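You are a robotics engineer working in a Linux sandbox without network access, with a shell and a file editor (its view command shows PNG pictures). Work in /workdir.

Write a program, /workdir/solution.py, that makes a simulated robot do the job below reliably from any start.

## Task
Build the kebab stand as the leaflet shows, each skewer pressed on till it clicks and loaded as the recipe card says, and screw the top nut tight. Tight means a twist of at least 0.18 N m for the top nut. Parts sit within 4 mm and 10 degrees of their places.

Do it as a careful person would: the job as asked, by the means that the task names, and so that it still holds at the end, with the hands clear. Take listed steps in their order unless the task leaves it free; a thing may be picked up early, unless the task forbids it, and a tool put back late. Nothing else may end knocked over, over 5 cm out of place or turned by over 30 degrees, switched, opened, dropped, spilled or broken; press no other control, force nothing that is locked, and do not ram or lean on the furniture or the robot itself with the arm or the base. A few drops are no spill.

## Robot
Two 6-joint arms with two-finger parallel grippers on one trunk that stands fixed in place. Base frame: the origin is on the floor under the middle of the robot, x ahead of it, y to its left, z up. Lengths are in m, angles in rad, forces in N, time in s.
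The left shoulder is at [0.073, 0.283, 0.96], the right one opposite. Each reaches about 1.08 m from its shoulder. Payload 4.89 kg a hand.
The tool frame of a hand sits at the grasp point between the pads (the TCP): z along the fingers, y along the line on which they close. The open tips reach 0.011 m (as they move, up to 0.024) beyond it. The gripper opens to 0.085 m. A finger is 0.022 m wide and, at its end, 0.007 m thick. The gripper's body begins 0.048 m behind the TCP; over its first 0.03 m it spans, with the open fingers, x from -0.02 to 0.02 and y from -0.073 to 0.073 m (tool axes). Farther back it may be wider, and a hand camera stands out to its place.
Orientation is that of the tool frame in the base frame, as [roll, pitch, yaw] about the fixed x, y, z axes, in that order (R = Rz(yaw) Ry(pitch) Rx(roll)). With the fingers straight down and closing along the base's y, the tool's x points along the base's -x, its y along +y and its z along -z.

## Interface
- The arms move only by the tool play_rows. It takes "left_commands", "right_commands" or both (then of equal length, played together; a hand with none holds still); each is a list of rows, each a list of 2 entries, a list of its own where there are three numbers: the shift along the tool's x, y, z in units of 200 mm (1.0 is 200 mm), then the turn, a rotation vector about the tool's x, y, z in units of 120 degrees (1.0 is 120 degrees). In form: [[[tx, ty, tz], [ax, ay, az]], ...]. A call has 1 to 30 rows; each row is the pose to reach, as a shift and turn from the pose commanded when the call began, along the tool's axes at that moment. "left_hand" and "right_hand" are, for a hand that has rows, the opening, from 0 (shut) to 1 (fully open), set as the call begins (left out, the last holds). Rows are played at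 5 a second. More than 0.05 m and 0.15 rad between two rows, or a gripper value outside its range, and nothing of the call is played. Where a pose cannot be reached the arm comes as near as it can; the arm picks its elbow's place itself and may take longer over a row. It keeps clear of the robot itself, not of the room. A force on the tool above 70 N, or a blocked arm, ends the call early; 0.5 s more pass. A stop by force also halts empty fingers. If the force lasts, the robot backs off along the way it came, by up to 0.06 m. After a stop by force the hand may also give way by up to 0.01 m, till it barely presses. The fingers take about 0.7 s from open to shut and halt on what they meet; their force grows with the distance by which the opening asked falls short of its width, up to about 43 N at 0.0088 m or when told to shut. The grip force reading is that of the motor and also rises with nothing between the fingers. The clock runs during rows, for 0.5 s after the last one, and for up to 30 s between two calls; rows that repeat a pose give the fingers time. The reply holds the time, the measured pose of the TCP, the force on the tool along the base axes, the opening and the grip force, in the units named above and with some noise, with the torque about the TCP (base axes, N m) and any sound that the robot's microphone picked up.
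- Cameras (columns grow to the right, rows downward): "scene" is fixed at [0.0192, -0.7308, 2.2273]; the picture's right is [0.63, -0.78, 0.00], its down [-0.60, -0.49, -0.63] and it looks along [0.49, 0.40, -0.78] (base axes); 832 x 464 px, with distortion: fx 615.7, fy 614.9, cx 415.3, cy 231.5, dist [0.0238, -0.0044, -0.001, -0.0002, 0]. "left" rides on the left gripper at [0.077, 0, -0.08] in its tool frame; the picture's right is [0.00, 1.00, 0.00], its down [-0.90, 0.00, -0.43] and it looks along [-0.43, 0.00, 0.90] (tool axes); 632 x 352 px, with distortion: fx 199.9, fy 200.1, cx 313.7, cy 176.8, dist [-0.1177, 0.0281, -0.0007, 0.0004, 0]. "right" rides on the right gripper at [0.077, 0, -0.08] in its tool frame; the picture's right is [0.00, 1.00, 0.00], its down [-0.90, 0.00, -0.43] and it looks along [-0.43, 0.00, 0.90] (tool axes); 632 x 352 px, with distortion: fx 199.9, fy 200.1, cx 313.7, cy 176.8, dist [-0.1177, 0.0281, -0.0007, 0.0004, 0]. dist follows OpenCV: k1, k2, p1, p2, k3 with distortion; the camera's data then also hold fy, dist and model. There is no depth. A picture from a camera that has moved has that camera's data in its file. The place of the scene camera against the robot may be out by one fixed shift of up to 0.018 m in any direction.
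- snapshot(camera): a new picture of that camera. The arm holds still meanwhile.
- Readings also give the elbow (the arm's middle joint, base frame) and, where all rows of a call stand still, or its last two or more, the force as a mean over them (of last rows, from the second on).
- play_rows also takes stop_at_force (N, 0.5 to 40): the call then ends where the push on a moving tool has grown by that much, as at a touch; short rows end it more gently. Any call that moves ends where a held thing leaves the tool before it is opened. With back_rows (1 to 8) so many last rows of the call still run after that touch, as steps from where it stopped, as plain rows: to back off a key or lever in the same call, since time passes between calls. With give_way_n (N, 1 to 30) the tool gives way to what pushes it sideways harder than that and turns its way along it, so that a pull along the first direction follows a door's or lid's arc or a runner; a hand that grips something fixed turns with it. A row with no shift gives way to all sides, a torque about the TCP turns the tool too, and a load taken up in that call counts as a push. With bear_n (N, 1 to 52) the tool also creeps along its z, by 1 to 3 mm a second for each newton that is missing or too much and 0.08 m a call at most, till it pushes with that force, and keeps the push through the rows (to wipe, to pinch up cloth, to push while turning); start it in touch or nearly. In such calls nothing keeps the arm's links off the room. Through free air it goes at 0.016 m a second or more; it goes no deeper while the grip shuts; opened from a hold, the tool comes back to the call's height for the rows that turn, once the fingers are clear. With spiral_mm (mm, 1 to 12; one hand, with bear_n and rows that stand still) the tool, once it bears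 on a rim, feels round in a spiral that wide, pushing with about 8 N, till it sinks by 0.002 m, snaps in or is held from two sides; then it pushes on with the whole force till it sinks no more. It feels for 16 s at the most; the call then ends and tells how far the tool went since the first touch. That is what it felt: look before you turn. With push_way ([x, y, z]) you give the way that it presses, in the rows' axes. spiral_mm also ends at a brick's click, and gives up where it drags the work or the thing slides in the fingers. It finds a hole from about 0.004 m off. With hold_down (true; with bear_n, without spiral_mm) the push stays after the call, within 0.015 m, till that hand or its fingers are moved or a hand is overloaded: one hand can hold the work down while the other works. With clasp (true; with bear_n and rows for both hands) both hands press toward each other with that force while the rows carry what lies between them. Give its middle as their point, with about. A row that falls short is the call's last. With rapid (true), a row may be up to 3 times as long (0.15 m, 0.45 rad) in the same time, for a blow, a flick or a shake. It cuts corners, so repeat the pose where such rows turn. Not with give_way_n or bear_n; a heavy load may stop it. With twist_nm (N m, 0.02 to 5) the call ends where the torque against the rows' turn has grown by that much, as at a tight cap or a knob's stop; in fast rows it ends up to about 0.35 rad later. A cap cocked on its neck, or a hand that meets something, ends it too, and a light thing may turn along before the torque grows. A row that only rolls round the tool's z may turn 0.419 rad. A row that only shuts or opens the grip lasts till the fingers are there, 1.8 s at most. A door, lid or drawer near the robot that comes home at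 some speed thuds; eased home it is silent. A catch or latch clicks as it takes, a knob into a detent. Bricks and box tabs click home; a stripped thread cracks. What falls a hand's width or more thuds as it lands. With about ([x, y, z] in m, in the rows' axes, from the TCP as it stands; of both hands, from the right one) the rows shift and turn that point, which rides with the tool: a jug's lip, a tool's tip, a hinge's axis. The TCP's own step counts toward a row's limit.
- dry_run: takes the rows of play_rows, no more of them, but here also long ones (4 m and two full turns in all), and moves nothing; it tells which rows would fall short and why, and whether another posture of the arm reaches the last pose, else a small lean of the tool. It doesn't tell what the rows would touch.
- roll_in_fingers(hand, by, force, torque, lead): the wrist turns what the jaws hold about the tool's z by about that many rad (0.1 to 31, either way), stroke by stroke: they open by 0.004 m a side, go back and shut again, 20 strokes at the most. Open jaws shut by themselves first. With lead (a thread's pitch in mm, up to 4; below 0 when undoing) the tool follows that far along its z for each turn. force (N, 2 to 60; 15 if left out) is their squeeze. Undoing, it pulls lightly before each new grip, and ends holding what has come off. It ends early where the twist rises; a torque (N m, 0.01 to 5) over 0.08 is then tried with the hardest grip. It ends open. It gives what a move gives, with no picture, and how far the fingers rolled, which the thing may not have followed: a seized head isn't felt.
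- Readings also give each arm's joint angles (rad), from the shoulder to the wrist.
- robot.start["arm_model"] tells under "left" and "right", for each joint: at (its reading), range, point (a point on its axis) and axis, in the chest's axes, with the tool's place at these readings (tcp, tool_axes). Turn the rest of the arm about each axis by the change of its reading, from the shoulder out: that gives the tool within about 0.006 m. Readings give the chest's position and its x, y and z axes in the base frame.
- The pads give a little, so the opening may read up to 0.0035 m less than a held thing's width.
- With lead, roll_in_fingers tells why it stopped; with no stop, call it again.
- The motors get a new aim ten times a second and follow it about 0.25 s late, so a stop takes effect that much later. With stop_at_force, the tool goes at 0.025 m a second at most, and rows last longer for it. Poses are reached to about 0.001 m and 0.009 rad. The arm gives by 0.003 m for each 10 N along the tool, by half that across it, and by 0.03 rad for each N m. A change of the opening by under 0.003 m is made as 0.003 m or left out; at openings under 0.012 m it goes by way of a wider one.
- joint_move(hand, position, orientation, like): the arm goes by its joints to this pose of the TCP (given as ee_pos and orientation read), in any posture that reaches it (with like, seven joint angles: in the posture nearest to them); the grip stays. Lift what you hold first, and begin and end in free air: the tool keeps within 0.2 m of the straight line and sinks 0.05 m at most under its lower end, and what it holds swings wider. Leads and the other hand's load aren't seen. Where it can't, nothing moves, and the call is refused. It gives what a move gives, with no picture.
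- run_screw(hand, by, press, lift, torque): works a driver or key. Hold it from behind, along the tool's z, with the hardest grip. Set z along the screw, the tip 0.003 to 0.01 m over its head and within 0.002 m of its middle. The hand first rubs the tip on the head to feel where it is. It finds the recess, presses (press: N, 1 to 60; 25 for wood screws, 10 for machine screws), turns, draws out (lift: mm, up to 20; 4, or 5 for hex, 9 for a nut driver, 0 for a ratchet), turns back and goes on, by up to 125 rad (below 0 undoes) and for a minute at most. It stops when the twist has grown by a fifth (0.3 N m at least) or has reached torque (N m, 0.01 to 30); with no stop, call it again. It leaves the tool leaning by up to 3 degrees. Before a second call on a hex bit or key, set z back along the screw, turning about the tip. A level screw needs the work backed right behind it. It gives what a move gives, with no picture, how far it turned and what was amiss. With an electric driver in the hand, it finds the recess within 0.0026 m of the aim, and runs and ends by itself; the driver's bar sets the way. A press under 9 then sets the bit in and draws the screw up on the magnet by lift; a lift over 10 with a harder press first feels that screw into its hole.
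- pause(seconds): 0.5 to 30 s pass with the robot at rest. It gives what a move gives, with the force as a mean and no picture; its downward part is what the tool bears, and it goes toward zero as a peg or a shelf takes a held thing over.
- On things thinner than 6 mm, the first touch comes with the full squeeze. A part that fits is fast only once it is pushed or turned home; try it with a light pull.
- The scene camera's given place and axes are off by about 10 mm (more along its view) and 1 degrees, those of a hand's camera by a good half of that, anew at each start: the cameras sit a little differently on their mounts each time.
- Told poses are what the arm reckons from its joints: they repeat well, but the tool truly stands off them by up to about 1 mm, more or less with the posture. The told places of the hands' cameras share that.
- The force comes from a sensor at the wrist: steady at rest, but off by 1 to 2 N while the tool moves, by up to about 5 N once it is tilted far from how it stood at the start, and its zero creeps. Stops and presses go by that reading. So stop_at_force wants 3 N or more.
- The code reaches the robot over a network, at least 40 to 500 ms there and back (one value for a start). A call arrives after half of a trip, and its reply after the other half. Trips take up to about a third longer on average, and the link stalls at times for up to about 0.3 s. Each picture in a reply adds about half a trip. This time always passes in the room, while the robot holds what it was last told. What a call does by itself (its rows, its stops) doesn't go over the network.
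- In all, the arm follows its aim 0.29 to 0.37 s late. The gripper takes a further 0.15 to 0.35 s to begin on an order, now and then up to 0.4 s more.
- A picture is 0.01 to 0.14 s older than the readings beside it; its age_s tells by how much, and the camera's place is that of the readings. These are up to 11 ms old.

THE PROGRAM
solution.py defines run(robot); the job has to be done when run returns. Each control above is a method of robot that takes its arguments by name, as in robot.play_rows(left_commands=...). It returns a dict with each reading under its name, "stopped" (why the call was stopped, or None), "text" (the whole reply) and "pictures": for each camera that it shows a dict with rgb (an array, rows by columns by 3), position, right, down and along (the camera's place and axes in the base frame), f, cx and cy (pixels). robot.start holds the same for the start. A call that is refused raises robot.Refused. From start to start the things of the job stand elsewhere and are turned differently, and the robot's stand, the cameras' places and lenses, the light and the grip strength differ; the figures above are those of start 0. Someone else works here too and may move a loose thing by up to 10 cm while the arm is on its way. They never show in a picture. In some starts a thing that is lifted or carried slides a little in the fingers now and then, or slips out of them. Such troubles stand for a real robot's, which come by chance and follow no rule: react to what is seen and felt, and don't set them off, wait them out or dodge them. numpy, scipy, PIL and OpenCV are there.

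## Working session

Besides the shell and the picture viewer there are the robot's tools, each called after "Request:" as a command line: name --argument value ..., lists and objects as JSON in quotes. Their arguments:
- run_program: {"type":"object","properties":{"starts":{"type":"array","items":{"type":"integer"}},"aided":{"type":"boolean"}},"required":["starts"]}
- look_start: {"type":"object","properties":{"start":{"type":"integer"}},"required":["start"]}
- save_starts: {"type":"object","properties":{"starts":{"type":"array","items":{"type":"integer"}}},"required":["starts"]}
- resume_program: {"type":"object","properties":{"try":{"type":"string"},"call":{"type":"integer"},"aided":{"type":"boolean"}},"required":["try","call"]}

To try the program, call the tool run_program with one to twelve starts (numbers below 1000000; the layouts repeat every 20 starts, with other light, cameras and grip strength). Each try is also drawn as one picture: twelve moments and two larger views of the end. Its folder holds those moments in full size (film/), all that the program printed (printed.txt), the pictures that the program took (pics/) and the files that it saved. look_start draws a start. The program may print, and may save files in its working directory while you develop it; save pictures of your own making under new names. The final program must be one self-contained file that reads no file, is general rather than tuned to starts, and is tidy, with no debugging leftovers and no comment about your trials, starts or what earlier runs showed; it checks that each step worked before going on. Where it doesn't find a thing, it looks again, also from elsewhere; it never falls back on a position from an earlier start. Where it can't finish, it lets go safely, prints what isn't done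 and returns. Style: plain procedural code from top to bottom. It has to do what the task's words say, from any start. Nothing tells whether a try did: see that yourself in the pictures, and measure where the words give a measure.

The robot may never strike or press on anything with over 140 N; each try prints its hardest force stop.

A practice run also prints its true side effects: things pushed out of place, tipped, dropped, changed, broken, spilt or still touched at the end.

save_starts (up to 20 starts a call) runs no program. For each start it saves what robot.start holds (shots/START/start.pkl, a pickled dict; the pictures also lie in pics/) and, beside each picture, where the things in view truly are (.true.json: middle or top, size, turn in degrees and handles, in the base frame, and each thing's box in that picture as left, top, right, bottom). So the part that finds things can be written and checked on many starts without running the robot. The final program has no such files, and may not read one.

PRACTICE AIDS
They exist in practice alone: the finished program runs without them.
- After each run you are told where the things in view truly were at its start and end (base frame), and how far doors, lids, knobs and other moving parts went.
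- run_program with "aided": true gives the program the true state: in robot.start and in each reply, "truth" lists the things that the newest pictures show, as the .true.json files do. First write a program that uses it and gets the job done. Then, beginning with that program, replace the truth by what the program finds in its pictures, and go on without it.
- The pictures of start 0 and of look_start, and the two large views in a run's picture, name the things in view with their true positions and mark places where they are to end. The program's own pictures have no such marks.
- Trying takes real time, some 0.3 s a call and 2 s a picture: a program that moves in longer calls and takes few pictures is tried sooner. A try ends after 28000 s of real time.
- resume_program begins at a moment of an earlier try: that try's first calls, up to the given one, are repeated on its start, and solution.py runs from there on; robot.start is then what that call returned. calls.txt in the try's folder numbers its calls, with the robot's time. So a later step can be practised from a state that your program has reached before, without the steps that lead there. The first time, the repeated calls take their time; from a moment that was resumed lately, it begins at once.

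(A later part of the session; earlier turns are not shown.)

```bash
cd /workdir; cat src/c_plan.py
```

```text
# ---------------------------------------------------------------- room for the arm

GRIP = {  # height of the grip on the thing, its depth beyond the TCP, the thing's width there, opening to hold with
    "skewer": (0.112, 0.0, 0.005, 0.0), "holder": (0.015, 0.015, 0.024, 0.0),
    "cup": (0.010, 0.015, 0.054, 0.048), "nut": (0.017, 0.015, 0.033, 0.0),
    "corn": (0.010, 0.015, 0.048, 0.043), "onion": (0.011, 0.015, 0.045, 0.040),
    "courgette": (0.011, 0.015, 0.041, 0.036), "tomato": (0.011, 0.015, 0.040, 0.0362),
}
PLAY = 0.014                                # how much wider than a thing the fingers open for it
HOVER = 0.055                               # how far over a grip the hand stops to look
PARKED = {hand: np.array([0.5, 0.5 * side, 1.05, 0.0, 0.0]) for hand, side in SIDE.items()}


def row_of_balls(start, end, radius):
    count = 2 + int(np.linalg.norm(np.subtract(end, start)) / max(radius, 0.005))
    return np.insert(np.linspace(start, end, count), 3, radius, 1)


def ring_of_balls(ring, height, radius):
    count = 2 + int(2 * np.pi * ring / max(1.3 * radius, 0.007))
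    return np.insert(ring * heading(np.arange(count) * 2 * np.pi / count) + height * UP, 3, radius, 1)


def balls_of(kind, pose):
    """Balls that make up a thing at this pose."""
    radius, height = SIZE[kind]
    if kind == "stand":
        parts = [ring_of_balls(0.089, 0.016, 0.005), row_of_balls((0.1, 0, 0.012), (0.14, 0, 0.012), 0.014),
                 row_of_balls((0, 0, 0), (0, 0, height - 0.003), 0.003), [(0, 0, COLLAR_TOP - TABLE - 0.004, 0.009)]]
    elif kind == "rack":
        parts = [row_of_balls((-0.068, y, 0.007), (0.068, y, 0.007), 0.009) for y in (-0.018, 0.018)]
    elif kind == "skewer":
        parts = [row_of_balls((0, 0, 0.02), (0, 0, height - 0.003), 0.003), [(0, 0, 0.011, radius)]]
    elif kind == "holder":
        parts = [row_of_balls((0, 0, 0.002), 0.057 * heading(step * 2 * np.pi / 3), 0.004) for step in range(3)]
        parts.append([(0, 0, 0.009, radius)])
    else:
        parts = [ring_of_balls(radius - 0.006, level, 0.006) for level in (0.006, height - 0.006)]
        parts.append([(0, 0, height / 2, height / 2)])
    balls = np.concatenate(parts)
    return np.column_stack([apply(pose, balls[:, :3]), balls[:, 3]])


def sign_balls():
    """Balls along the faces of the signs, which lean back and may overhang to the side."""
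    parts = []
    for height in np.arange(0.005, SIGN_HEIGHT, 0.02):
        foot = ndimage.minimum_filter1d(job.signs[:, 0], 1 + 2 * int(0.2 * height / CELL))
        face = np.broadcast_arrays(foot + SIGN_LEAN * height + 0.016, job.signs[:, 1], TABLE + height - 0.007, 0.016)
        parts.append(np.column_stack(face)[::9])
    return np.concatenate(parts)


def obstacles(without=None):
    things = [thing for thing in job.things if thing is not without and thing is not job.held]
    return np.concatenate([sign_balls()] + [balls_of(thing.kind, thing.pose) for thing in things])


def arm_layout(hand, poses):
    """For each hand pose, whether the arm reaches it, and points along the middle of its wrist and forearm."""
    tools = tool_frames(poses)
    along, shoulder = tools[:, :3, 2], job.shoulder[hand]
    wrist = tools[:, :3, 3] - 0.242 * along
    distance = np.linalg.norm((wrist - shoulder)[:, :2], axis=1)
    azimuth = np.arctan2(*(wrist - shoulder)[:, 1::-1].T) + SIDE[hand] * np.arcsin(np.minimum(0.134 / distance, 1))
    across = heading(azimuth + np.pi / 2)
    link = np.cross(along, across)
    link /= np.linalg.norm(link, axis=1, keepdims=True)
    knuckle = wrist - 0.1 * link
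    forearm_end = knuckle + SIDE[hand] * 0.134 * across
    span = np.linalg.norm(forearm_end - shoulder, axis=1, keepdims=True)
    back = (shoulder - forearm_end) / span
    bend = np.arccos(np.clip((span ** 2 + 0.392 ** 2 - 0.425 ** 2) / (2 * 0.392 * span), -1, 1))
    forearm = np.cos(bend) * back + np.sin(bend) * np.cross(across, back)
    roll = np.arctan2(np.sum(link * tools[:, :3, 1], 1), -np.sum(link * tools[:, :3, 0], 1))
    roll = poses[:, 3] - azimuth + wrap(-roll - poses[:, 3] + azimuth)
    reached = (span[:, 0] < 0.808) & (span[:, 0] > 0.25) & (abs(roll) < 2.95) & (SIDE[hand] * poses[:, 1] > -0.33)
    points = [wrist + 0.06 * along, wrist + 0.03 * along, (knuckle + forearm_end) / 2]
    points += [wrist - length * link for length in (0, 0.04, 0.08, 0.115)]
    points += [forearm_end + length * forearm for length in (0, 0.05, 0.1, 0.15, 0.2, 0.25)]
    return reached, np.stack(points, 1)


def clearance(hand, poses, width, balls, load=NO_BALLS):
    """For each hand pose, the room that the hand, the arm and the load (in the tool's frame) leave; -1 if out of reach."""
    reached, arm = arm_layout(hand, poses)
    room = np.full(len(poses), -1.0)
    if not reached.any():
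        return room
    tools, arm = tool_frames(poses[reached]), arm[reached]
    low, high = gripper_boxes(width)
    corners = np.where(np.array(list(itertools.product((0, 1), repeat=3)))[:, None], low, high).reshape(-1, 3)
    corners = np.concatenate([corners, corners * [1, -1, 1], load[:, :3] - load[:, 3:] * [0, 0, 0.5]])
    outer = np.einsum("pij,cj->pci", tools[:, :3, :3], corners) + tools[:, None, :3, 3]
    floor = np.where(board_distance(outer) < 0.003, BOARD, TABLE)
    tall = balls[balls[:, 2] > arm[..., 2].min() - 0.12]
    to_arm = (cdist(arm.reshape(-1, 3), tall[:, :3]) - tall[:, 3]).reshape(len(arm), -1).min(1, initial=1)
    gaps = [4 * (outer[..., 2] - floor).min(1), (np.minimum(to_arm, arm[..., 2].min(1) - BOARD) - 0.048) / 2]
    near = balls[cdist(tools[:, :3, 3] - 0.05 * tools[:, :3, 2], balls[:, :3]).min(0) < 0.16]
    local = np.einsum("pbi,pij->pbj", near[:, :3] - tools[:, None, :3, 3], tools[:, :3, :3]).astype(np.float32)
    for ball in load:
        gaps.append((np.linalg.norm(local - ball[:3], axis=-1) - near[:, 3]).min(1, initial=1) - ball[3])
    local[..., 1] = abs(local[..., 1])
    for box in zip(low, high):
        gaps.append((np.linalg.norm(local - local.clip(*box), axis=-1) - near[:, 3]).min(1, initial=1))
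    room[reached] = np.min(gaps, 0)
    return room


def between(start, end, step=0.009):
    """Evenly spaced hand poses from one to the other."""
    return np.linspace(start, end, 2 + int(way_length(start, end) / step))


def way_length(start, end):
    change = np.subtract(end, start)
    return np.hypot(np.linalg.norm(change[..., :3], axis=-1), 0.15 * np.linalg.norm(change[..., 3:], axis=-1))


def plan_way(hand, start, goal, width, load):
    """The corners of a short way with room to spare from one hand pose to another."""
    balls, nodes = obstacles(), [start, goal]
    for end, other in ((start, goal), (goal, start)):
        inward = np.arctan2(*(job.shoulder[hand] - end[:3])[1::-1])
        shifts = [np.zeros(3)] + [back * heading(inward + turn) for back in (0.04, 0.1, 0.2) for turn in (-0.8, 0, 0.8)]
        for rise, shift, source in itertools.product((0.0, 0.03, 0.07, 0.12, 0.19), shifts, (end, other)):
            nodes.append([*(end[:3] + rise * UP + shift), *source[3:]])
    nodes = np.array(nodes)
    room = clearance(hand, nodes, width, balls, load)

    def wanted(poses, margin):
        near_ends = [room[end] - 0.002 + 5 * margin * way_length(poses, nodes[end]) for end in (0, 1)]
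        return np.clip(np.minimum(*near_ends), 0.0, margin)

    def over_table(poses):
        return not len(load) or table_margin(poses).min() > min(0.05, table_margin(nodes[:2]).min() - 0.005)

    for margin in (0.025, 0.012, 0.004):
        open_nodes = set(np.flatnonzero((room > wanted(nodes, margin)) & (nodes[:, 2] < 1.15))) | {0, 1}
        queue = [(0.0, 0.0, [0])]
        for _ in range(20000):
            if not queue:
                break
            _, length, route = heapq.heappop(queue)
            if route[-1] not in open_nodes:
                continue
            poses = between(nodes[route[-2:][0]], nodes[route[-1]])
            if not over_table(poses) or np.any(clearance(hand, poses, width, balls, load) < wanted(poses, margin)):
                continue
            if route[-1] == 1:
                return nodes[route[1:]]
            open_nodes.remove(route[-1])
            for index in open_nodes:
                total = length + way_length(nodes[route[-1]], nodes[index]) + 0.05
                heapq.heappush(queue, (total + 2 * way_length(nodes[index], goal), total, route + [index]))
    raise Trouble(f"the {hand} hand has no clear way to where it has to go")


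# ---------------------------------------------------------------- choosing how to take a thing

TILTS = np.radians([0, -5, 5, -10, -15, 10, -20, -25, 15, -32, -39, -46])
YAWS = np.radians(np.arange(-210, 211, 10))
STROKE = np.pi / 3                          # the nut is turned by whole flats


def grip_poses(kind, places, yaws, tilt):
    """Hand poses that hold a thing which stands at these places, as [place, yaw, 5]."""
    height, depth = GRIP[kind][:2]
    poses = np.zeros((len(places), len(yaws), 5))
    poses[..., 3], poses[..., 4] = yaws, tilt
    poses[..., :3] = np.array(places)[:, None] + (height + 0.008 * abs(np.sin(tilt)) * (depth > 0)) * UP
    poses[..., :3] -= depth * tool_frames(poses)[..., :3, 2]
    return poses


def way_down_costs(hand, kind, poses, balls):
    """The cost of coming down through grip poses as far as each of them; infinite where there is no room."""
    room = np.minimum(*[clearance(hand, poses.reshape(-1, 5), GRIP[kind][2] + play, balls) for play in (0, PLAY)])
    room = np.minimum.accumulate(room.reshape(poses.shape[:2]))
    return np.where(room > 0.002, 2 * np.clip(1 - room / 0.014, 0, 1) ** 2 + 0.05 * abs(poses[..., 3]), np.inf)


def pick_options(hand, thing, tilt, balls):
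    """The grips on a thing, one for each yaw, and their costs."""
    place, yaws = apply(thing.pose, [0, 0, SIZE[thing.kind][1] / 2]), YAWS
    leaning = lean_of(thing.pose) > 0.1
    place[2] = BOARD - 0.002 if leaning else thing.pose[2, 3]
    if thing.kind == "nut":
        yaws = wrap(yaw_of(thing.pose) + STROKE / 2, STROKE) + STROKE * np.arange(-3, 4)
    poses = grip_poses(thing.kind, place + np.outer([HOVER, HOVER / 2, 0], UP), yaws, tilt)
    costs = way_down_costs(hand, thing.kind, poses, balls)[-1]
    costs += 2 * leaning * np.sin(yaws - yaw_of(thing.pose)) ** 2
    costs += 0.5 * (thing.kind == "holder") * (1 - np.cos(3 * (yaws + np.pi - yaw_of(thing.pose))))
    return poses[-1], costs


def place_options(hand, kind, goal, yaws, tilt, balls):
    """For each yaw, the best height at which to let go of a thing at its goal, and the cost."""
    heights = np.linspace(goal.entry + 0.015, goal.release[0], 2 + int((goal.entry - goal.release[0]) / 0.008))
    places = [(*goal.place, height) for height in heights]
    costs = way_down_costs(hand, kind, grip_poses(kind, places, yaws, tilt), balls)
    costs += np.where(heights > goal.release[1] + 1e-6, np.inf, 20 * (heights - heights[-1]))[:, None]
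    if kind == "nut":
        costs += way_down_costs(hand, kind, grip_poses(kind, places, yaws - STROKE, tilt), balls)
    if goal.on_stand:
        eyes = np.append(goal.place, TABLE) - 0.077 * heading(yaws)
        costs += 3 * np.linalg.norm(eyes - job.stand.pose[:3, 3], axis=1)
        costs += 0.25 * (1 + np.cos(yaws - yaw_of(job.stand.pose)))
    return heights[costs.argmin(0)], costs.min(0)


def plan_carry(thing, goal, hands=SIDE):
    """The cheapest way to take a thing and bring it to a goal with one hand, or None."""
    balls, best = obstacles(thing), SimpleNamespace(cost=np.inf)
    for tilt, hand in itertools.product(TILTS, hands):
        cost = max(4 * tilt, -2 * tilt) + 0.1 * (hand != job.hand) - 0.5 * SIDE[hand] * (thing.pose[1, 3] + goal.place[1])
        if cost > best.cost:
            continue
        grips, pick_costs = pick_options(hand, thing, tilt, balls)
        if np.isinf(pick_costs).all():
            continue
        yaws = YAWS
        if thing.kind == "holder" and goal.on_stand:
            yaws = YAWS + wrap(goal.yaw - yaw_of(thing.pose), YAWS[1] - YAWS[0])
        releases, place_costs = place_options(hand, thing.kind, goal, yaws, tilt, balls)
        turns = yaws - grips[:, 3, None]
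        costs = cost + pick_costs[:, None] + place_costs + 0.1 * abs(turns)
        if thing.kind == "holder" and goal.on_stand:
            costs[abs(wrap(turns - goal.yaw + yaw_of(thing.pose), 2 * np.pi / 3)) > 0.01] = np.inf
        pick, place = np.unravel_index(costs.argmin(), costs.shape)
        if costs.min() < best.cost:
            best = SimpleNamespace(cost=costs.min(), hand=hand, grip=grips[pick], yaw=yaws[place], tilt=tilt,
                                   release=releases[place], goal=goal)
    return best if best.cost < np.inf else None


def stand_goal(kind, peg=None):
    """Where a thing goes on the stand: the height at which it meets its rod, its seat, and where to let it go."""
    place, yaw = job.stand.pose[:2, 3], yaw_of(job.stand.pose) + PEG_ANGLES[0]
    if peg is not None:
        place = apply(job.stand.pose, PEG_RADIUS * heading(PEG_ANGLES[peg]))[:2]
    if kind == "skewer":
        entry, seat = PEG_TOP, PEG_SEAT
    elif kind in FOODS:
        entry = PEG_SEAT + SIZE["skewer"][1]
        seat = PEG_SEAT + FOOT_HEIGHT + sum(SIZE[thing.kind][1] for thing in job.things
                                            if thing.kind in FOODS and thing.peg == peg)
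    else:
        entry = POST_TOP
        seat = COLLAR_TOP + sum(SIZE[part][1] for part in POST_PARTS[:POST_PARTS.index(kind)])
    release = (seat, seat)
    if kind in FOODS:
        release = (max(seat + 0.003, 0.81), entry - 0.035)
    return SimpleNamespace(place=place, yaw=yaw, entry=entry, seat=seat, release=release, on_stand=True, peg=peg)


def free_spots(thing):
    """Goals on the flat table or board with room all round them, those near the stand and the robot first."""
    spots = ground_grid(0.02, 0.76).reshape(-1, 3)
    balls, radius = obstacles(thing), 0.06 if thing.kind == "holder" else SIZE[thing.kind][0]
    room = (cdist(spots, balls[:, :3]) - balls[:, 3]).min(1) - radius
    edge = board_distance(spots)
    free = (room > 0.02) & (table_margin(spots) > radius + 0.025) & (sign_margin(spots) > 0.08)
    free &= (edge > radius + 0.01) | (edge < -radius - 0.005)
    free &= np.linalg.norm(spots[:, :2] - job.stand.pose[:2, 3], axis=1) > 0.12
    cost = np.linalg.norm(spots - [0.7, 0.05, 0.76], axis=1) + 0.5 * np.linalg.norm(spots - thing.pose[:3, 3], axis=1)
    goals = []
    for index in np.argsort(cost - 4 * np.minimum(room, 0.05)):
        if free[index] and all(np.linalg.norm(spots[index, :2] - goal.place) > 0.05 for goal in goals):
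            level = BOARD if edge[index] < 0 else TABLE
            goals.append(SimpleNamespace(place=spots[index, :2], entry=level + 0.015, seat=level,
                                         release=(level, level), on_stand=False))
    return goals


def plan_step(pieces, goal):
    """Which of these things to take and how: straight to the goal, or to a spot from where that is easier."""
    options = [(plan_carry(thing, goal), thing) for thing in pieces if lean_of(thing.pose) < 0.1]
    options = [(plan.cost, plan, thing) for plan, thing in options if plan]
    if not any(cost < 2.4 for cost, _, _ in options) and pieces[0].kind != "skewer":
        for thing in pieces:
            pose = thing.pose
            for spot in free_spots(thing)[:10]:
                plan = plan_carry(thing, spot)
                thing.pose = frame([*spot.place, spot.seat], yaw_of(pose))
                onward = plan and plan_carry(thing, goal)
                thing.pose = pose
                if onward:
                    options.append((plan.cost + onward.cost + 0.5, plan, thing))
                    break
    if not options:
        raise Trouble(f"no hand can bring the {pieces[0].kind} to its place")
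    return min(options, key=lambda option: option[0])[1:]
```

```bash
cd /workdir; cat src/d_move.py src/e_survey.py
```

```text
# ---------------------------------------------------------------- moving

def note(reply):
    """Keep the newest readings."""
    for hand, side in SIDE.items():
        tool = frame(reply[f"{hand}_ee_pos"])
        tool[:3, :3] = Rotation.from_euler("xyz", reply[f"{hand}_orientation"]).as_matrix()
        joints = reply[f"{hand}_joint angles"]
        rolled = side * (joints[6] - joints[0])
        yaw = rolled + wrap(np.arctan2(-tool[0, 1], tool[1, 1]) - rolled)
        job.tool[hand], job.width[hand] = tool, reply[f"{hand}_gripper_width"]
        job.pose[hand] = np.array([*tool[:3, 3], yaw, np.arctan2(-tool[2, 0], -tool[2, 2])])
    job.reply = reply


def send(hand, tools, **options):
    """Send the tool through these frames. Tells why the call ended early, if it did."""
    steps = np.linalg.inv(job.tool[hand]) @ tools
    turns = Rotation.from_matrix(steps[:, :3, :3]).as_rotvec() / np.radians(120)
    rows = np.stack([steps[:, :3, 3] / 0.2, turns], 1).round(6).tolist()
    try:
        note(job.robot.play_rows(**{f"{hand}_commands": rows}, **options))
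    except job.robot.Refused as refusal:
        raise Trouble(f"the robot refused a move: {refusal}")
    return job.reply["stopped"]


def wait(hand, rows=3):
    send(hand, np.array([job.tool[hand]] * rows))


def grips(hand, kind):
    """Whether the fingers feel a thing of this kind between them."""
    return abs(job.width[hand] - GRIP[kind][2]) < 0.004 and job.reply[f"{hand}_gripper_force"] > 1.5


def play(hand, tools, **options):
    """Send the tool through these frames. Tells whether a touch or a twist has ended the call early."""
    stopped = send(hand, tools, **options)
    if stopped and "left the tool" in stopped:
        wait(hand, 6)
        stopped = None
        if job.held and grips(hand, job.held.kind):
            raise Trouble(f"the {job.held.kind} has shifted in the {hand} hand")
    if job.held and not grips(hand, job.held.kind):
        kind, job.held = job.held.kind, None
        raise Trouble(f"the {kind} slipped out of the {hand} hand")
    if stopped and not options.keys() & {"stop_at_force", "twist_nm", "bear_n"}:
        raise Trouble(f"the {hand} arm was stopped: {stopped}")
    return bool(stopped)


def eased(count):
    """The shares of a way that rows have covered if they start and end softly, and one row at rest."""
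    share = np.append(np.arange(1, count + 1) / count, 1.0)
    return share ** 2 * (3 - 2 * share)


def move(hand, goal):
    """Go straight to a hand pose."""
    change = goal - job.pose[hand]
    count = 2 + int(max(np.linalg.norm(change[:3]) / 0.03, np.linalg.norm(change[3:]) / 0.09))
    legs = 1 + count // 27
    for end in np.linspace(job.pose[hand], goal, legs + 1)[1:]:
        start = job.pose[hand]
        play(hand, tool_frames(start + np.outer(eased(1 + count // legs), end - start)))
    if way_length(job.pose[hand], goal) > 0.012:
        raise Trouble(f"the {hand} hand did not get where it was sent")


def shift(hand, offset):
    """Move the hand by this much without turning it. An arm that was pressing on something needs a second go."""
    goal = job.tool[hand][:3, 3] + offset
    for _ in range(3):
        shares = eased(1 + int(np.linalg.norm(offset) / 0.015))
        play(hand, np.array([frame(share * offset) for share in shares]) @ job.tool[hand])
        offset = goal - job.tool[hand][:3, 3]
        if np.linalg.norm(offset) < 0.003:
            return
    raise Trouble(f"the {hand} hand did not get where it was sent")


def lower(hand, depth, step, force=4):
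    """Lower the hand by this much, in rows of this length. Tells whether it touched something on the way."""
    depths = np.linspace(0, depth, min(2 + int(abs(depth) / step), 30))[1:]
    return play(hand, np.array([frame(-down * UP) for down in depths]) @ job.tool[hand], stop_at_force=force)


def set_opening(hand, width):
    play(hand, job.tool[hand][None], **{f"{hand}_hand": min(width / 0.085, 1.0)})


def downward(hand):
    """The way straight down, in the tool's axes."""
    return (-job.tool[hand][2, :3]).tolist()


def travel(hand, goal):
    """Take a clear way to a hand pose; the other hand goes out of the way first."""
    if hand != job.hand:
        travel(job.hand, PARKED[job.hand])
        job.hand = hand
    load = balls_of(job.held.kind, job.grasp) if job.held else NO_BALLS
    for corner in plan_way(hand, job.pose[hand], goal, job.width[hand], load):
        move(hand, corner)


def look(hand):
    return make_view(hand, job.robot.snapshot(camera=hand)["pictures"][hand], job.tool[hand], job.width[hand])


# ---------------------------------------------------------------- looking over the table

SURVEY = {
    "right": [(0.68, -0.52, 1.03, 0, 0), (0.80, -0.50, 1.02, 1.5, 0), (0.78, -0.32, 1.0, 0, 0),
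              (0.82, -0.22, 1.01, -1.5, 0), (0.72, 0.02, 0.98, -1.9, -0.1), (0.72, 0.02, 1.0, -0.9, 0),
              (0.70, -0.12, 1.03, 0, 0.1), (0.72, 0.05, 0.98, 0, 0.35), (0.72, 0.05, 0.98, 1.2, 0),
              (0.74, 0.05, 0.98, 2.2, -0.1), (0.78, 0.05, 0.98, 3.0, -0.5)],
    "left": [(0.68, 0.42, 1.03, 0, 0), (0.74, 0.28, 1.0, 0.9, 0), (0.76, 0.25, 0.98, 1.9, -0.1),
             (0.76, 0.05, 1.0, 0, 0), (0.76, 0.22, 0.98, -1.2, 0), (0.78, 0.22, 0.98, -2.2, -0.1),
             (0.84, 0.22, 0.98, -3.0, -0.5)],
}
OTHER_PLACES = [(0, 0, 0, 0, 0), (-0.04, 0.05, 0.01, 0.2, -0.1), (-0.02, -0.05, 0.02, -0.2, 0.1)]
CARD_VIEWS = [(0.78, 0.15, 1.02, 0, 0.75), (0.72, 0.25, 1.04, 0, 0.7), (0.72, 0.02, 1.04, 0, 0.7)]
TURNS = {"stand": np.radians([-4, -2, 0, 2, 4]), "board": np.radians([-3, -1.5, 0, 1.5, 3]),
         "holder": np.radians([-4, 0, 4]), "nut": np.radians(np.arange(-30, 30, 6))}


def new_thing(kind, pose):
    return SimpleNamespace(kind=kind, pose=pose, placed=False, peg=None)


def loose(kind):
    return [thing for thing in job.things if thing.kind == kind and not thing.placed]


def steep_views(views, place):
    offsets = [camera(view)[0] - place for view in views]
    steepness = np.array([offset[2] / np.linalg.norm(offset) for offset in offsets])
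    return [view for view, steep in zip(views, steepness) if steep > min(0.78, steepness.max() - 0.1)]


def move_stand(pose):
    """Note where the stand is now, with all that is on it."""
    change = pose @ np.linalg.inv(job.stand.pose)
    for thing in job.things:
        if thing.placed:
            thing.pose = change @ thing.pose
    job.stand.pose = pose


def survey():
    """Look over the whole table with both hands, each time from other places, and note where everything is."""
    views = []
    for hand in sorted(SIDE, key=lambda hand: hand != job.hand):
        set_opening(hand, 0.085)
        poses = np.add(SURVEY[hand], OTHER_PLACES[job.surveys % len(OTHER_PLACES)])
        for pose in poses[clearance(hand, poses, 0.085, obstacles()) > 0.01]:
            travel(hand, pose)
            views.append(look(hand))
    job.surveys += 1
    for hand in SIDE.keys() - job.calibrated:
        calibrate(hand, [view for view in views if view.hand == hand])
        job.calibrated.add(hand)
    take_stock(views)


def take_stock(views):
    high, low = colour_maps(views, 0.76), colour_maps(views, 0.743)
    _, place, yaw = candidates("board", low, 1)[0]
    job.board = measure("board", frame([*place, TABLE], yaw), views, 0.012, TURNS["board"])[0]
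    find_table(low)
    allowed = on_table(high["grid"])

    _, place, yaw = candidates("stand", high, 1, allowed)[0]
    pose, share = measure("stand", frame([*place, TABLE], yaw), steep_views(views, [*place, TABLE]), 0.01, TURNS["stand"])
    if share < 0.4:
        raise Trouble("the stand is not to be seen")
    move_stand(pose)
    job.things = [job.stand] + [thing for thing in job.things if thing.placed and thing is not job.stand]
    allowed &= np.linalg.norm(high["grid"][..., :2] - pose[:2, 3], axis=-1) > SIZE["stand"][0] + 0.01

    _, place, yaw = candidates("rack", high, 1, allowed)[0]
    rack = new_thing("rack", frame([*place, TABLE], yaw))
    guesses = [("skewer", rack.pose @ frame([slot, 0, RACK_FLOOR - TABLE])) for slot in (-0.05, 0, 0.05)]
    for kind in POST_PARTS:
        if not any(thing.kind == kind for thing in job.things):
            for _, place, yaw in candidates(kind, low if kind == "holder" else high, 3, allowed):
                guesses.append((kind, frame([*place, BOARD if board_distance(place) < 0 else TABLE], yaw)))
    for kind, pose in guesses:
        pose, share = measure(kind, pose, steep_views(views, pose[:3, 3]), 0.008, TURNS.get(kind, (0.0,)))
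        if share > 0.5 and (kind == "skewer" or not loose(kind)):
            job.things.append(new_thing(kind, pose))
    for kind in FOODS:
        job.things += [new_thing(kind, food_pose(kind, place, views))
                       for score, place, _ in candidates(kind, high, 4, allowed) if score > 0.4]
    job.things.append(rack)
    find_table(low, job.things)


def learn_recipe():
    job.card_looks += 1
    travel("left", np.array(CARD_VIEWS[(job.card_looks - 1) % len(CARD_VIEWS)], float))
    job.recipe = read_recipe(look("left"))
```

```bash
cd /workdir; cat src/f_steps.py; cat dev/tail.py
```

```text
# ---------------------------------------------------------------- taking and putting down

SEARCH = 0.0015 * np.concatenate([np.zeros((1, 3)), heading(np.radians([0, 180, 90, 270])),
                                  1.7 * heading(np.radians([45, 225, 135, 315]))])[:, :2]


def held_pose(hand):
    return job.tool[hand] @ job.grasp


def carrying_pose(place, height, yaw, tilt):
    """The hand pose that brings the underside of the held thing to this place and height."""
    pose = np.array([0, 0, 0, yaw, tilt], float)
    pose[:3] = np.append(place, height) - (tool_frames(pose) @ job.grasp)[:3, 3]
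    return pose


def bring_to(hand, place, height):
    """Shift the hand till the underside of the held thing is at this place and height."""
    for _ in range(3):
        miss = np.append(place, height) - held_pose(hand)[:3, 3]
        if np.linalg.norm(miss * [1, 1, 0.3]) < 0.0004:
            break
        shift(hand, miss)


def close_on(hand, kind):
    """Shut the fingers on a thing; on food in short steps, so that the first touch is soft."""
    width, hold = GRIP[kind][2:]
    for opening in (width + 0.009, width + 0.004, width + 0.0003) * (kind in FOODS) + (hold,):
        set_opening(hand, opening)
    wait(hand)
    if not grips(hand, kind):
        raise Trouble(f"the fingers have not got the {kind}")


def take(thing, plan):
    hand, kind = plan.hand, thing.kind
    travel(hand, plan.grip + [0, 0, HOVER, 0, 0])
    set_opening(hand, GRIP[kind][2] + PLAY)
    pose, share = measure(kind, thing.pose, [look(hand)], 0.008, TURNS.get(kind, (0.0,)), obstacles(thing))
    if share < 0.4:
        raise Trouble(f"the {kind} is no longer where it was")
    grip = plan.grip + [*(pose - thing.pose)[:3, 3], wrap(yaw_of(pose) - yaw_of(thing.pose)), 0]
    thing.pose = pose
    move(hand, grip + [0, 0, HOVER - 0.01, 0, 0])
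    if lower(hand, job.pose[hand][2] - grip[2], 0.004):
        raise Trouble(f"the fingers met something on their way to the {kind}")
    if np.linalg.norm(grip[:3] - job.pose[hand][:3]) > 0.0008:
        shift(hand, grip[:3] - job.pose[hand][:3])
    close_on(hand, kind)
    thing.pose = measure(kind, thing.pose, [look(hand)], 0.004, TURNS.get(kind, (0.0,)), obstacles(thing))[0]
    job.held, job.grasp = thing, np.linalg.inv(job.tool[hand]) @ thing.pose
    job.way_back = SimpleNamespace(hand=hand, yaw=grip[3], tilt=grip[4],
                                   goal=SimpleNamespace(place=thing.pose[:2, 3], seat=thing.pose[2, 3]))
    shift(hand, (0.035 if kind == "skewer" else HOVER) * UP)
    look(hand)


def let_go(hand, pose):
    """Open the fingers a little, and note where the thing comes to rest."""
    thing, job.held = job.held, None
    thing.pose = pose
    set_opening(hand, GRIP[thing.kind][2] + PLAY)
    return thing


def put_down(plan):
    """Set the held thing on a free spot."""
    hand, goal = plan.hand, plan.goal
    travel(hand, carrying_pose(goal.place, goal.seat + 0.04, plan.yaw, plan.tilt))
    look(hand)
    bring_to(hand, goal.place, goal.seat + 0.04)
    lower(hand, 0.026, 0.005) or lower(hand, 0.022, 0.0015, force=3)
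    pose = held_pose(hand)
    let_go(hand, frame([*apply(pose, [0, 0, SIZE[job.held.kind][1] / 2])[:2], goal.seat], yaw_of(pose)))
    shift(hand, HOVER * UP)


# ---------------------------------------------------------------- putting things on the stand

def check_stand(view):
    """Measure the stand anew in this view; its turn only if the view shows its handle."""
    blockers = [balls_of(thing.kind, thing.pose) for thing in job.things
                if thing is not job.stand and thing is not job.held]
    if job.held:
        blockers.append(balls_of(job.held.kind, held_pose(view.hand)))
    blockers = np.concatenate(blockers)
    handle_shown = len(visible_edges(outline("stand")[-32:], job.stand.pose, view, blockers)[0]) > 20
    pose, share = measure("stand", job.stand.pose, [view], 0.006, TURNS["stand"] if handle_shown else (0.0,), blockers)
    if share < 0.4 or not handle_shown and np.linalg.norm((pose - job.stand.pose)[:2, 3]) > 0.003:
        raise Trouble("the stand is no longer where it was")
    move_stand(pose)


def thread(plan):
    """Bring the held thing over its rod or peg, and lower it on to it till it may be let go."""
    hand, kind = plan.hand, job.held.kind
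    travel(hand, carrying_pose(plan.goal.place, plan.goal.entry + 0.015, plan.yaw, plan.tilt))
    view = look(hand)
    check_stand(view)
    goal = stand_goal(kind, plan.goal.peg)
    if kind == "holder":
        turn = wrap(goal.yaw - yaw_of(held_pose(hand)), 2 * np.pi / 3)
        move(hand, carrying_pose(goal.place, goal.entry + 0.008, job.pose[hand][3] + turn, plan.tilt))
    for offset in SEARCH:
        bring_to(hand, goal.place + offset, goal.entry + 0.004)
        touched = lower(hand, 0.018, 0.0015)
        if held_pose(hand)[2, 3] < goal.entry - (0.003 if kind == "nut" else 0.006):
            break
        shift(hand, 0.004 * UP)
    else:
        raise Trouble(f"the {kind} does not go on")
    if kind in FOODS:
        touched = touched or lower(hand, held_pose(hand)[2, 3] - plan.release, 0.005)
    elif not touched:
        touched = lower(hand, held_pose(hand)[2, 3] - goal.seat - 0.004, 0.003) or lower(hand, 0.009, 0.0015)
    return goal, touched


def leave_on_stand(hand, goal):
    """Let go of the held thing, and rise over it and its rod."""
    pose = held_pose(hand)
    thing = let_go(hand, frame([*(pose[:2, 3] if job.held.kind == "skewer" else goal.place), goal.seat], yaw_of(pose)))
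    thing.placed, thing.peg = True, goal.peg
    top = max(goal.entry, goal.seat + SIZE[thing.kind][1])
    shift(hand, (top + 0.036 - job.pose[hand][2]) * UP)
    return thing


def press_home(hand, skewer):
    """Press on the skewer's point with the end of a finger till it clicks."""
    set_opening(hand, 0.0)
    point = apply(skewer.pose, [0, 0, SIZE["skewer"][1] + 0.006])
    for _ in range(2):
        shift(hand, point - apply(job.tool[hand], [0, 0.0035, finger_reach(0.0)]))
    look(hand)
    lower(hand, 0.012, 0.0015)
    for force in (15, 25, 35, 45):
        play(hand, np.array([job.tool[hand]] * 6), bear_n=force, push_way=downward(hand))
        if "snap" in str(job.reply.get("heard")):
            break
    else:
        raise Trouble("the skewer has not clicked")
    shift(hand, 0.03 * UP)
    set_opening(hand, 0.04)


def turned_poses(pose, axis, angles):
    """A hand pose turned about the upright line through this point."""
    poses = np.tile(pose, (len(angles), 1))
    poses[:, :3] = axis + Rotation.from_rotvec(np.outer(angles, UP)).apply(pose[:3] - axis)
    poses[:, 3] += angles
    return poses


def screw_tight(hand):
    """Run the held nut down its thread stroke by stroke, then press down on it and pull it tight."""
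    nut, width = job.held, GRIP["nut"][2]
    home, axis, step = job.pose[hand].copy(), held_pose(hand)[:3, 3], STROKE / 4
    poses = turned_poses(home, axis, step * np.arange(-9, 10))
    free = clearance(hand, poses, width + PLAY, obstacles()) > 0.002
    first = -step * max(np.argmin(np.append(free[8::-1], False)), 4)
    last = min(step * np.argmin(np.append(free[10:], False)), first + 10 * step)
    nut.placed, job.held = True, None
    turned, snug = 0.0, False

    def way(start, end, row, pitch=0.0):
        angles = np.linspace(start, end, 2 + int(abs(end - start) / row))[1:]
        poses = turned_poses(home, axis, angles)
        poses[:, 2] -= (turned * THREAD_PITCH + (start - angles) * pitch) / (2 * np.pi)
        return tool_frames(poses)

    while turned < 20 * np.pi:
        start = job.pose[hand][3] - home[3]
        if snug:
            play(hand, np.array([job.tool[hand]] * 6), bear_n=12, push_way=downward(hand))
            poses = turned_poses(job.pose[hand], axis, -np.linspace(0, min(start - first, 0.45), 30)[1:])
            if play(hand, tool_frames(poses), twist_nm=0.28, bear_n=12, push_way=downward(hand)):
                job.held = nut
                return
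            snug = False
        else:
            snug = play(hand, way(start, first, 0.1, THREAD_PITCH), twist_nm=0.1)
        end = job.pose[hand][3] - home[3]
        turned += start - end
        set_opening(hand, width + PLAY)
        rows = way(end, end + STROKE * ((last - end + 0.1) // STROKE), 0.12)
        play(hand, np.concatenate([rows, rows[-1:]]))
        close_on(hand, "nut")
    raise Trouble("the nut turns without getting tight")


def fit_on(kind, peg=None):
    """Put one thing of this kind in its place on the stand."""
    while True:
        if not loose(kind):
            raise Trouble(f"no {kind} is to be seen")
        plan, thing = plan_step(loose(kind), stand_goal(kind, peg))
        take(thing, plan)
        if plan.goal.on_stand:
            break
        put_down(plan)
    goal, touched = thread(plan)
    if kind == "nut":
        screw_tight(plan.hand)
    leave_on_stand(plan.hand, goal)
    if kind == "skewer":
        press_home(plan.hand, thing)
    look(plan.hand)


def clear_behind_stand():
    """Bring out the pieces that the loaded skewers would keep the hands from."""
    pegs = [stand_goal("skewer", peg).place for peg in range(3)]
    loaded = np.concatenate([row_of_balls((*place, TABLE), (*place, COLLAR_TOP), 0.024) for place in pegs])
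    for thing in [thing for kind in FOODS for thing in loose(kind)]:
        balls = np.concatenate([obstacles(thing), loaded])
        if any(np.sum(pick_options(hand, thing, tilt, balls)[1] < 1.5) > 1 for tilt in TILTS for hand in SIDE):
            continue
        plan = next(filter(None, (plan_carry(thing, spot) for spot in free_spots(thing)[:10])), None)
        if plan:
            take(thing, plan)
            put_down(plan)


# ---------------------------------------------------------------- the job

def back_off():
    """Lift the hand clear; what it still holds goes back to where it came from."""
    hand = job.hand
    if job.held:
        shift(hand, max((0.79 if job.held.kind == "skewer" else 0.93) - held_pose(hand)[2, 3], 0.005) * UP)
        put_down(job.way_back)
    elif job.pose[hand][2] < 0.96:
        set_opening(hand, min(job.width[hand] + PLAY, 0.085))
        shift(hand, (0.96 - job.pose[hand][2]) * UP)


def persist(step, *arguments):
    """Do a step; after a trouble, look over the table again and try once more."""
    for attempt in range(6):
        try:
            if attempt:
                back_off()
                if step is not survey:
                    survey()
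            return step(*arguments)
        except Trouble as trouble:
            print(f"Trouble: {trouble}.")
    raise Trouble("giving up")


def prepare(robot):
    chest = np.array(robot.start["chest position"])
    job.robot, job.hand, job.held = robot, "left", None
    job.shoulder = {hand: chest + robot.start["arm_model"][hand]["point"][0] for hand in SIDE}
    job.tool, job.pose, job.width = {}, {}, {}
    job.mount, job.casts = {hand: np.zeros(6) for hand in SIDE}, {hand: [] for hand in SIDE}
    job.calibrated, job.surveys, job.card_looks = set(), 0, 0
    job.board, job.signs = frame([0, 0, TABLE]), ground_grid(CELL, TABLE)[-1]
    job.stand = SimpleNamespace(kind="stand", pose=frame([0, 0, TABLE]), placed=True, peg=None)
    job.things = []
    note(robot.start)


def run(robot):
    prepare(robot)
    try:
        travel("right", PARKED["right"])
        persist(survey)
        persist(learn_recipe)
        persist(clear_behind_stand)
        for peg in range(3):
            persist(fit_on, "skewer", peg)
        for layer in zip(*job.recipe):
            for peg, kind in enumerate(layer):
                persist(fit_on, kind, peg)
        for kind in POST_PARTS:
            persist(fit_on, kind)
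    except Trouble as trouble:
        print(trouble)
        back_off()
    travel(job.hand, PARKED[job.hand])


# ======================================================================= DEV ONLY
import pickle as _pk, time as _tm, functools as _ft
np.set_printoptions(suppress=True, precision=4, linewidth=220)
_D = SimpleNamespace(n=0, truth={}, views=0, t0=_tm.time(), last=None, ctx='', lastview=None)
_KIND = {'kebab': 'stand', 'butter': 'cup', 'three-armed': 'holder', 'upright': 'skewer'}
def _kind(t):
    n = t['name'].split()[0]; return _KIND.get(n, n)
class _Proxy:
    def __init__(s, robot): s.robot = robot; s.start = robot.start; s.Refused = robot.Refused
    def __getattr__(s, name):
        def call(**kw):
            import sys; who = sys._getframe(2).f_code.co_name
            _D.n += 1
            r = getattr(s.robot, name)(**kw)
            if name == 'snapshot': _D.last = r
            else:
                h = 'left' if 'left_commands' in kw else 'right'
                ex = {k: (np.round(v, 3) if k != 'push_way' else '') for k, v in kw.items() if not k.endswith('commands')}
                if ex or r['stopped'] or r.get('heard') or who == 'wait':
                    print('  #%d t%.0f %s' % (_D.n, r['clock'], h[0]), ' '.join('%s=%s' % (k.split('_')[-1 if k.endswith('hand') else 0], v) for k, v in ex.items()), np.array(r[h + '_ee_pos']), 'F', r[h + '_wrist_force'], 'Tz', r[h + '_ft_torque'][2], 'w', r[h + '_gripper_width'], r[h + '_gripper_force'],
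                          ('STOP ' + r['stopped'].split(':', 1)[-1][:38]) if r['stopped'] else '', r.get('heard') or '')
            return r
        return call
def _true_base(t):
    k = _kind(t); c = np.array(t['centre']); a = np.radians(t['yaw'])
    if k == 'stand': c -= 0.0295 * heading(a)
    if k == 'holder': c -= 0.013 * heading(a + np.pi / 2); a += np.pi / 2
    return c, a
def _err(kind, pose):
    tr = [t for t in (_D.last or {}).get('truth', []) if _kind(t) == kind]
    if not tr: return 'no truth'
    mid = apply(pose, [0, 0, SIZE[kind][1] / 2]); t = min(tr, key=lambda t: np.linalg.norm(_true_base(t)[0] - mid)); c, a = _true_base(t)
    return 'err %s%s tilt %s' % (((mid - c) * 1000).round(1), ' yaw %.1f' % np.degrees(wrap(yaw_of(pose) - a, 2 * np.pi / 3)) if kind in ('stand', 'holder') else '', t['tilt'])
def _state():
    return {k: v for k, v in vars(job).items() if k not in ('robot', 'reply')}
_look = look
def look(hand):
    import sys
    pic = job.robot.snapshot(camera=hand)["pictures"][hand]
    view = make_view(hand, pic, job.tool[hand], job.width[hand]); _D.views += 1
    ctx = sys._getframe(1).f_code.co_name
    _pk.dump(dict(n=_D.n, ctx=ctx, hand=hand, pic=dict(pic), tool=job.tool[hand], width=job.width[hand], truth=_D.last.get('truth'), job=_state()), open('v%04d.pk' % _D.n, 'wb'))
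    if job.held: print('  #%d held %s in %s:' % (_D.n, job.held.kind, ctx), _err(job.held.kind, held_pose(hand)))
    for t in _D.last.get('truth') or []:
        k = _kind(t); on = np.linalg.norm(_true_base(t)[0][:2] - job.stand.pose[:2, 3]) < 0.1
        if ctx == 'survey' and job.surveys and k != 'stand' and (t['tilt'] > 24 or on and t['foot_top_z'][0] < (0.745 if k == 'skewer' else 0.76) or not on and t['foot_top_z'][0] > 0.752):
            key = (k, tuple(np.round(t['centre'], 2)))
            if key not in _D.truth: _D.truth[key] = 1; print('ODD #%d' % _D.n, k, t['centre'], 'tilt', t['tilt'], 'yaw', t['yaw'], t['foot_top_z'], 'pan' * int(on))
    return view
_measure = measure
def measure(kind, pose, views, *a, **k):
    p, q = _measure(kind, pose, views, *a, **k)
    if len(views) == 1 and _D.ctx != 'take_stock': print('  #%d measure %s q%.2f moved %s %.1f' % (_D.n, kind, q, ((p - pose)[:3, 3] * 1000).round(1), np.degrees(wrap(yaw_of(p) - yaw_of(pose)))), _err(kind, p))
    return p, q
def _wrap(name, show=lambda *a: ''):
    f = globals()[name]
    def g(*a, **k):
        if name in ('fit_on', 'clear_behind_stand'): _pk.dump(_state(), open('s%04d.pk' % _D.n, 'wb'))
        print('#%d real %.0f %s' % (_D.n, _tm.time() - _D.t0, name.upper()), show(*a)); _D.ctx = name
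        r = f(*a, **k); _D.ctx = ''
        if name == 'take_stock': print('   mount', job.mount, '\n   ', ' '.join('%s%s%s' % (t.kind[:3], t.pose[:2, 3].round(3), '/' * int(lean_of(t.pose) > 0.1)) for t in job.things if not t.placed or t is job.stand))
        return r
    globals()[name] = g
for _n in ('survey', 'take_stock', 'clear_behind_stand', 'screw_tight', 'back_off'): _wrap(_n)
_wrap('fit_on', lambda *a: a)
_wrap('take', lambda t, p: '%s %s %s tilt %.0f yaw %.0f -> %.0f %s rel %.3f cost %.1f' % (t.kind, t.pose[:3, 3].round(3), p.hand, np.degrees(p.tilt), np.degrees(p.grip[3]), np.degrees(p.yaw), 'stand' if p.goal.on_stand else p.goal.place, p.release, p.cost))
_run = run
_out = open('log.txt', 'w'); _print = print
def print(*a):
    _print(*(a + ('#%d' % _D.n,) * str(a[0]).startswith('Trouble')), file=_out, flush=True)
    if str(a[0]).startswith(('END', 'CRASH', 'Not done')): _print('#%d' % _D.n, *[str(x)[:110] for x in a])
def run(robot):
    import traceback
    try: _run(_Proxy(robot))
    except Exception as e: print('CRASH', repr(e)); print(' ' + traceback.format_exc())
    try: verdict = _verdict(robot)
    except Exception as e: verdict = repr(e)
    print('END real %.0f' % (_tm.time() - _D.t0), verdict)
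def _verdict(robot):
    tr = robot.snapshot(camera='scene').get('truth')
    if not tr: return ''
    for t in (_D.last or {}).get('truth', []):
        if not any(u['name'] == t['name'] and np.linalg.norm(np.subtract(u['centre'], t['centre'])) < 0.01 for u in tr): tr.append(t)
    c, a = _true_base([t for t in tr if _kind(t) == 'stand'][0]); want = [('holder', [*c[:2], 0.869]), ('cup', [*c[:2], 0.889])]
    for peg, col in enumerate(job.recipe):
        z = 0.768
        for k in col: want.append((k, [*(c + 0.052 * heading(a + PEG_ANGLES[peg]))[:2], z + SIZE[k][1] / 2])); z += SIZE[k][1]
    bad = []
    for k, p in want:
        d = min([np.linalg.norm(_true_base(t)[0] - p) for t in tr if _kind(t) == k and t['tilt'] < 8] + [1])
        if d > 0.0035: bad.append('%s%.3f' % (k[:3], p[2]))
    return 'ALL IN PLACE' if not bad else 'MISSING ' + ' '.join(bad)
```

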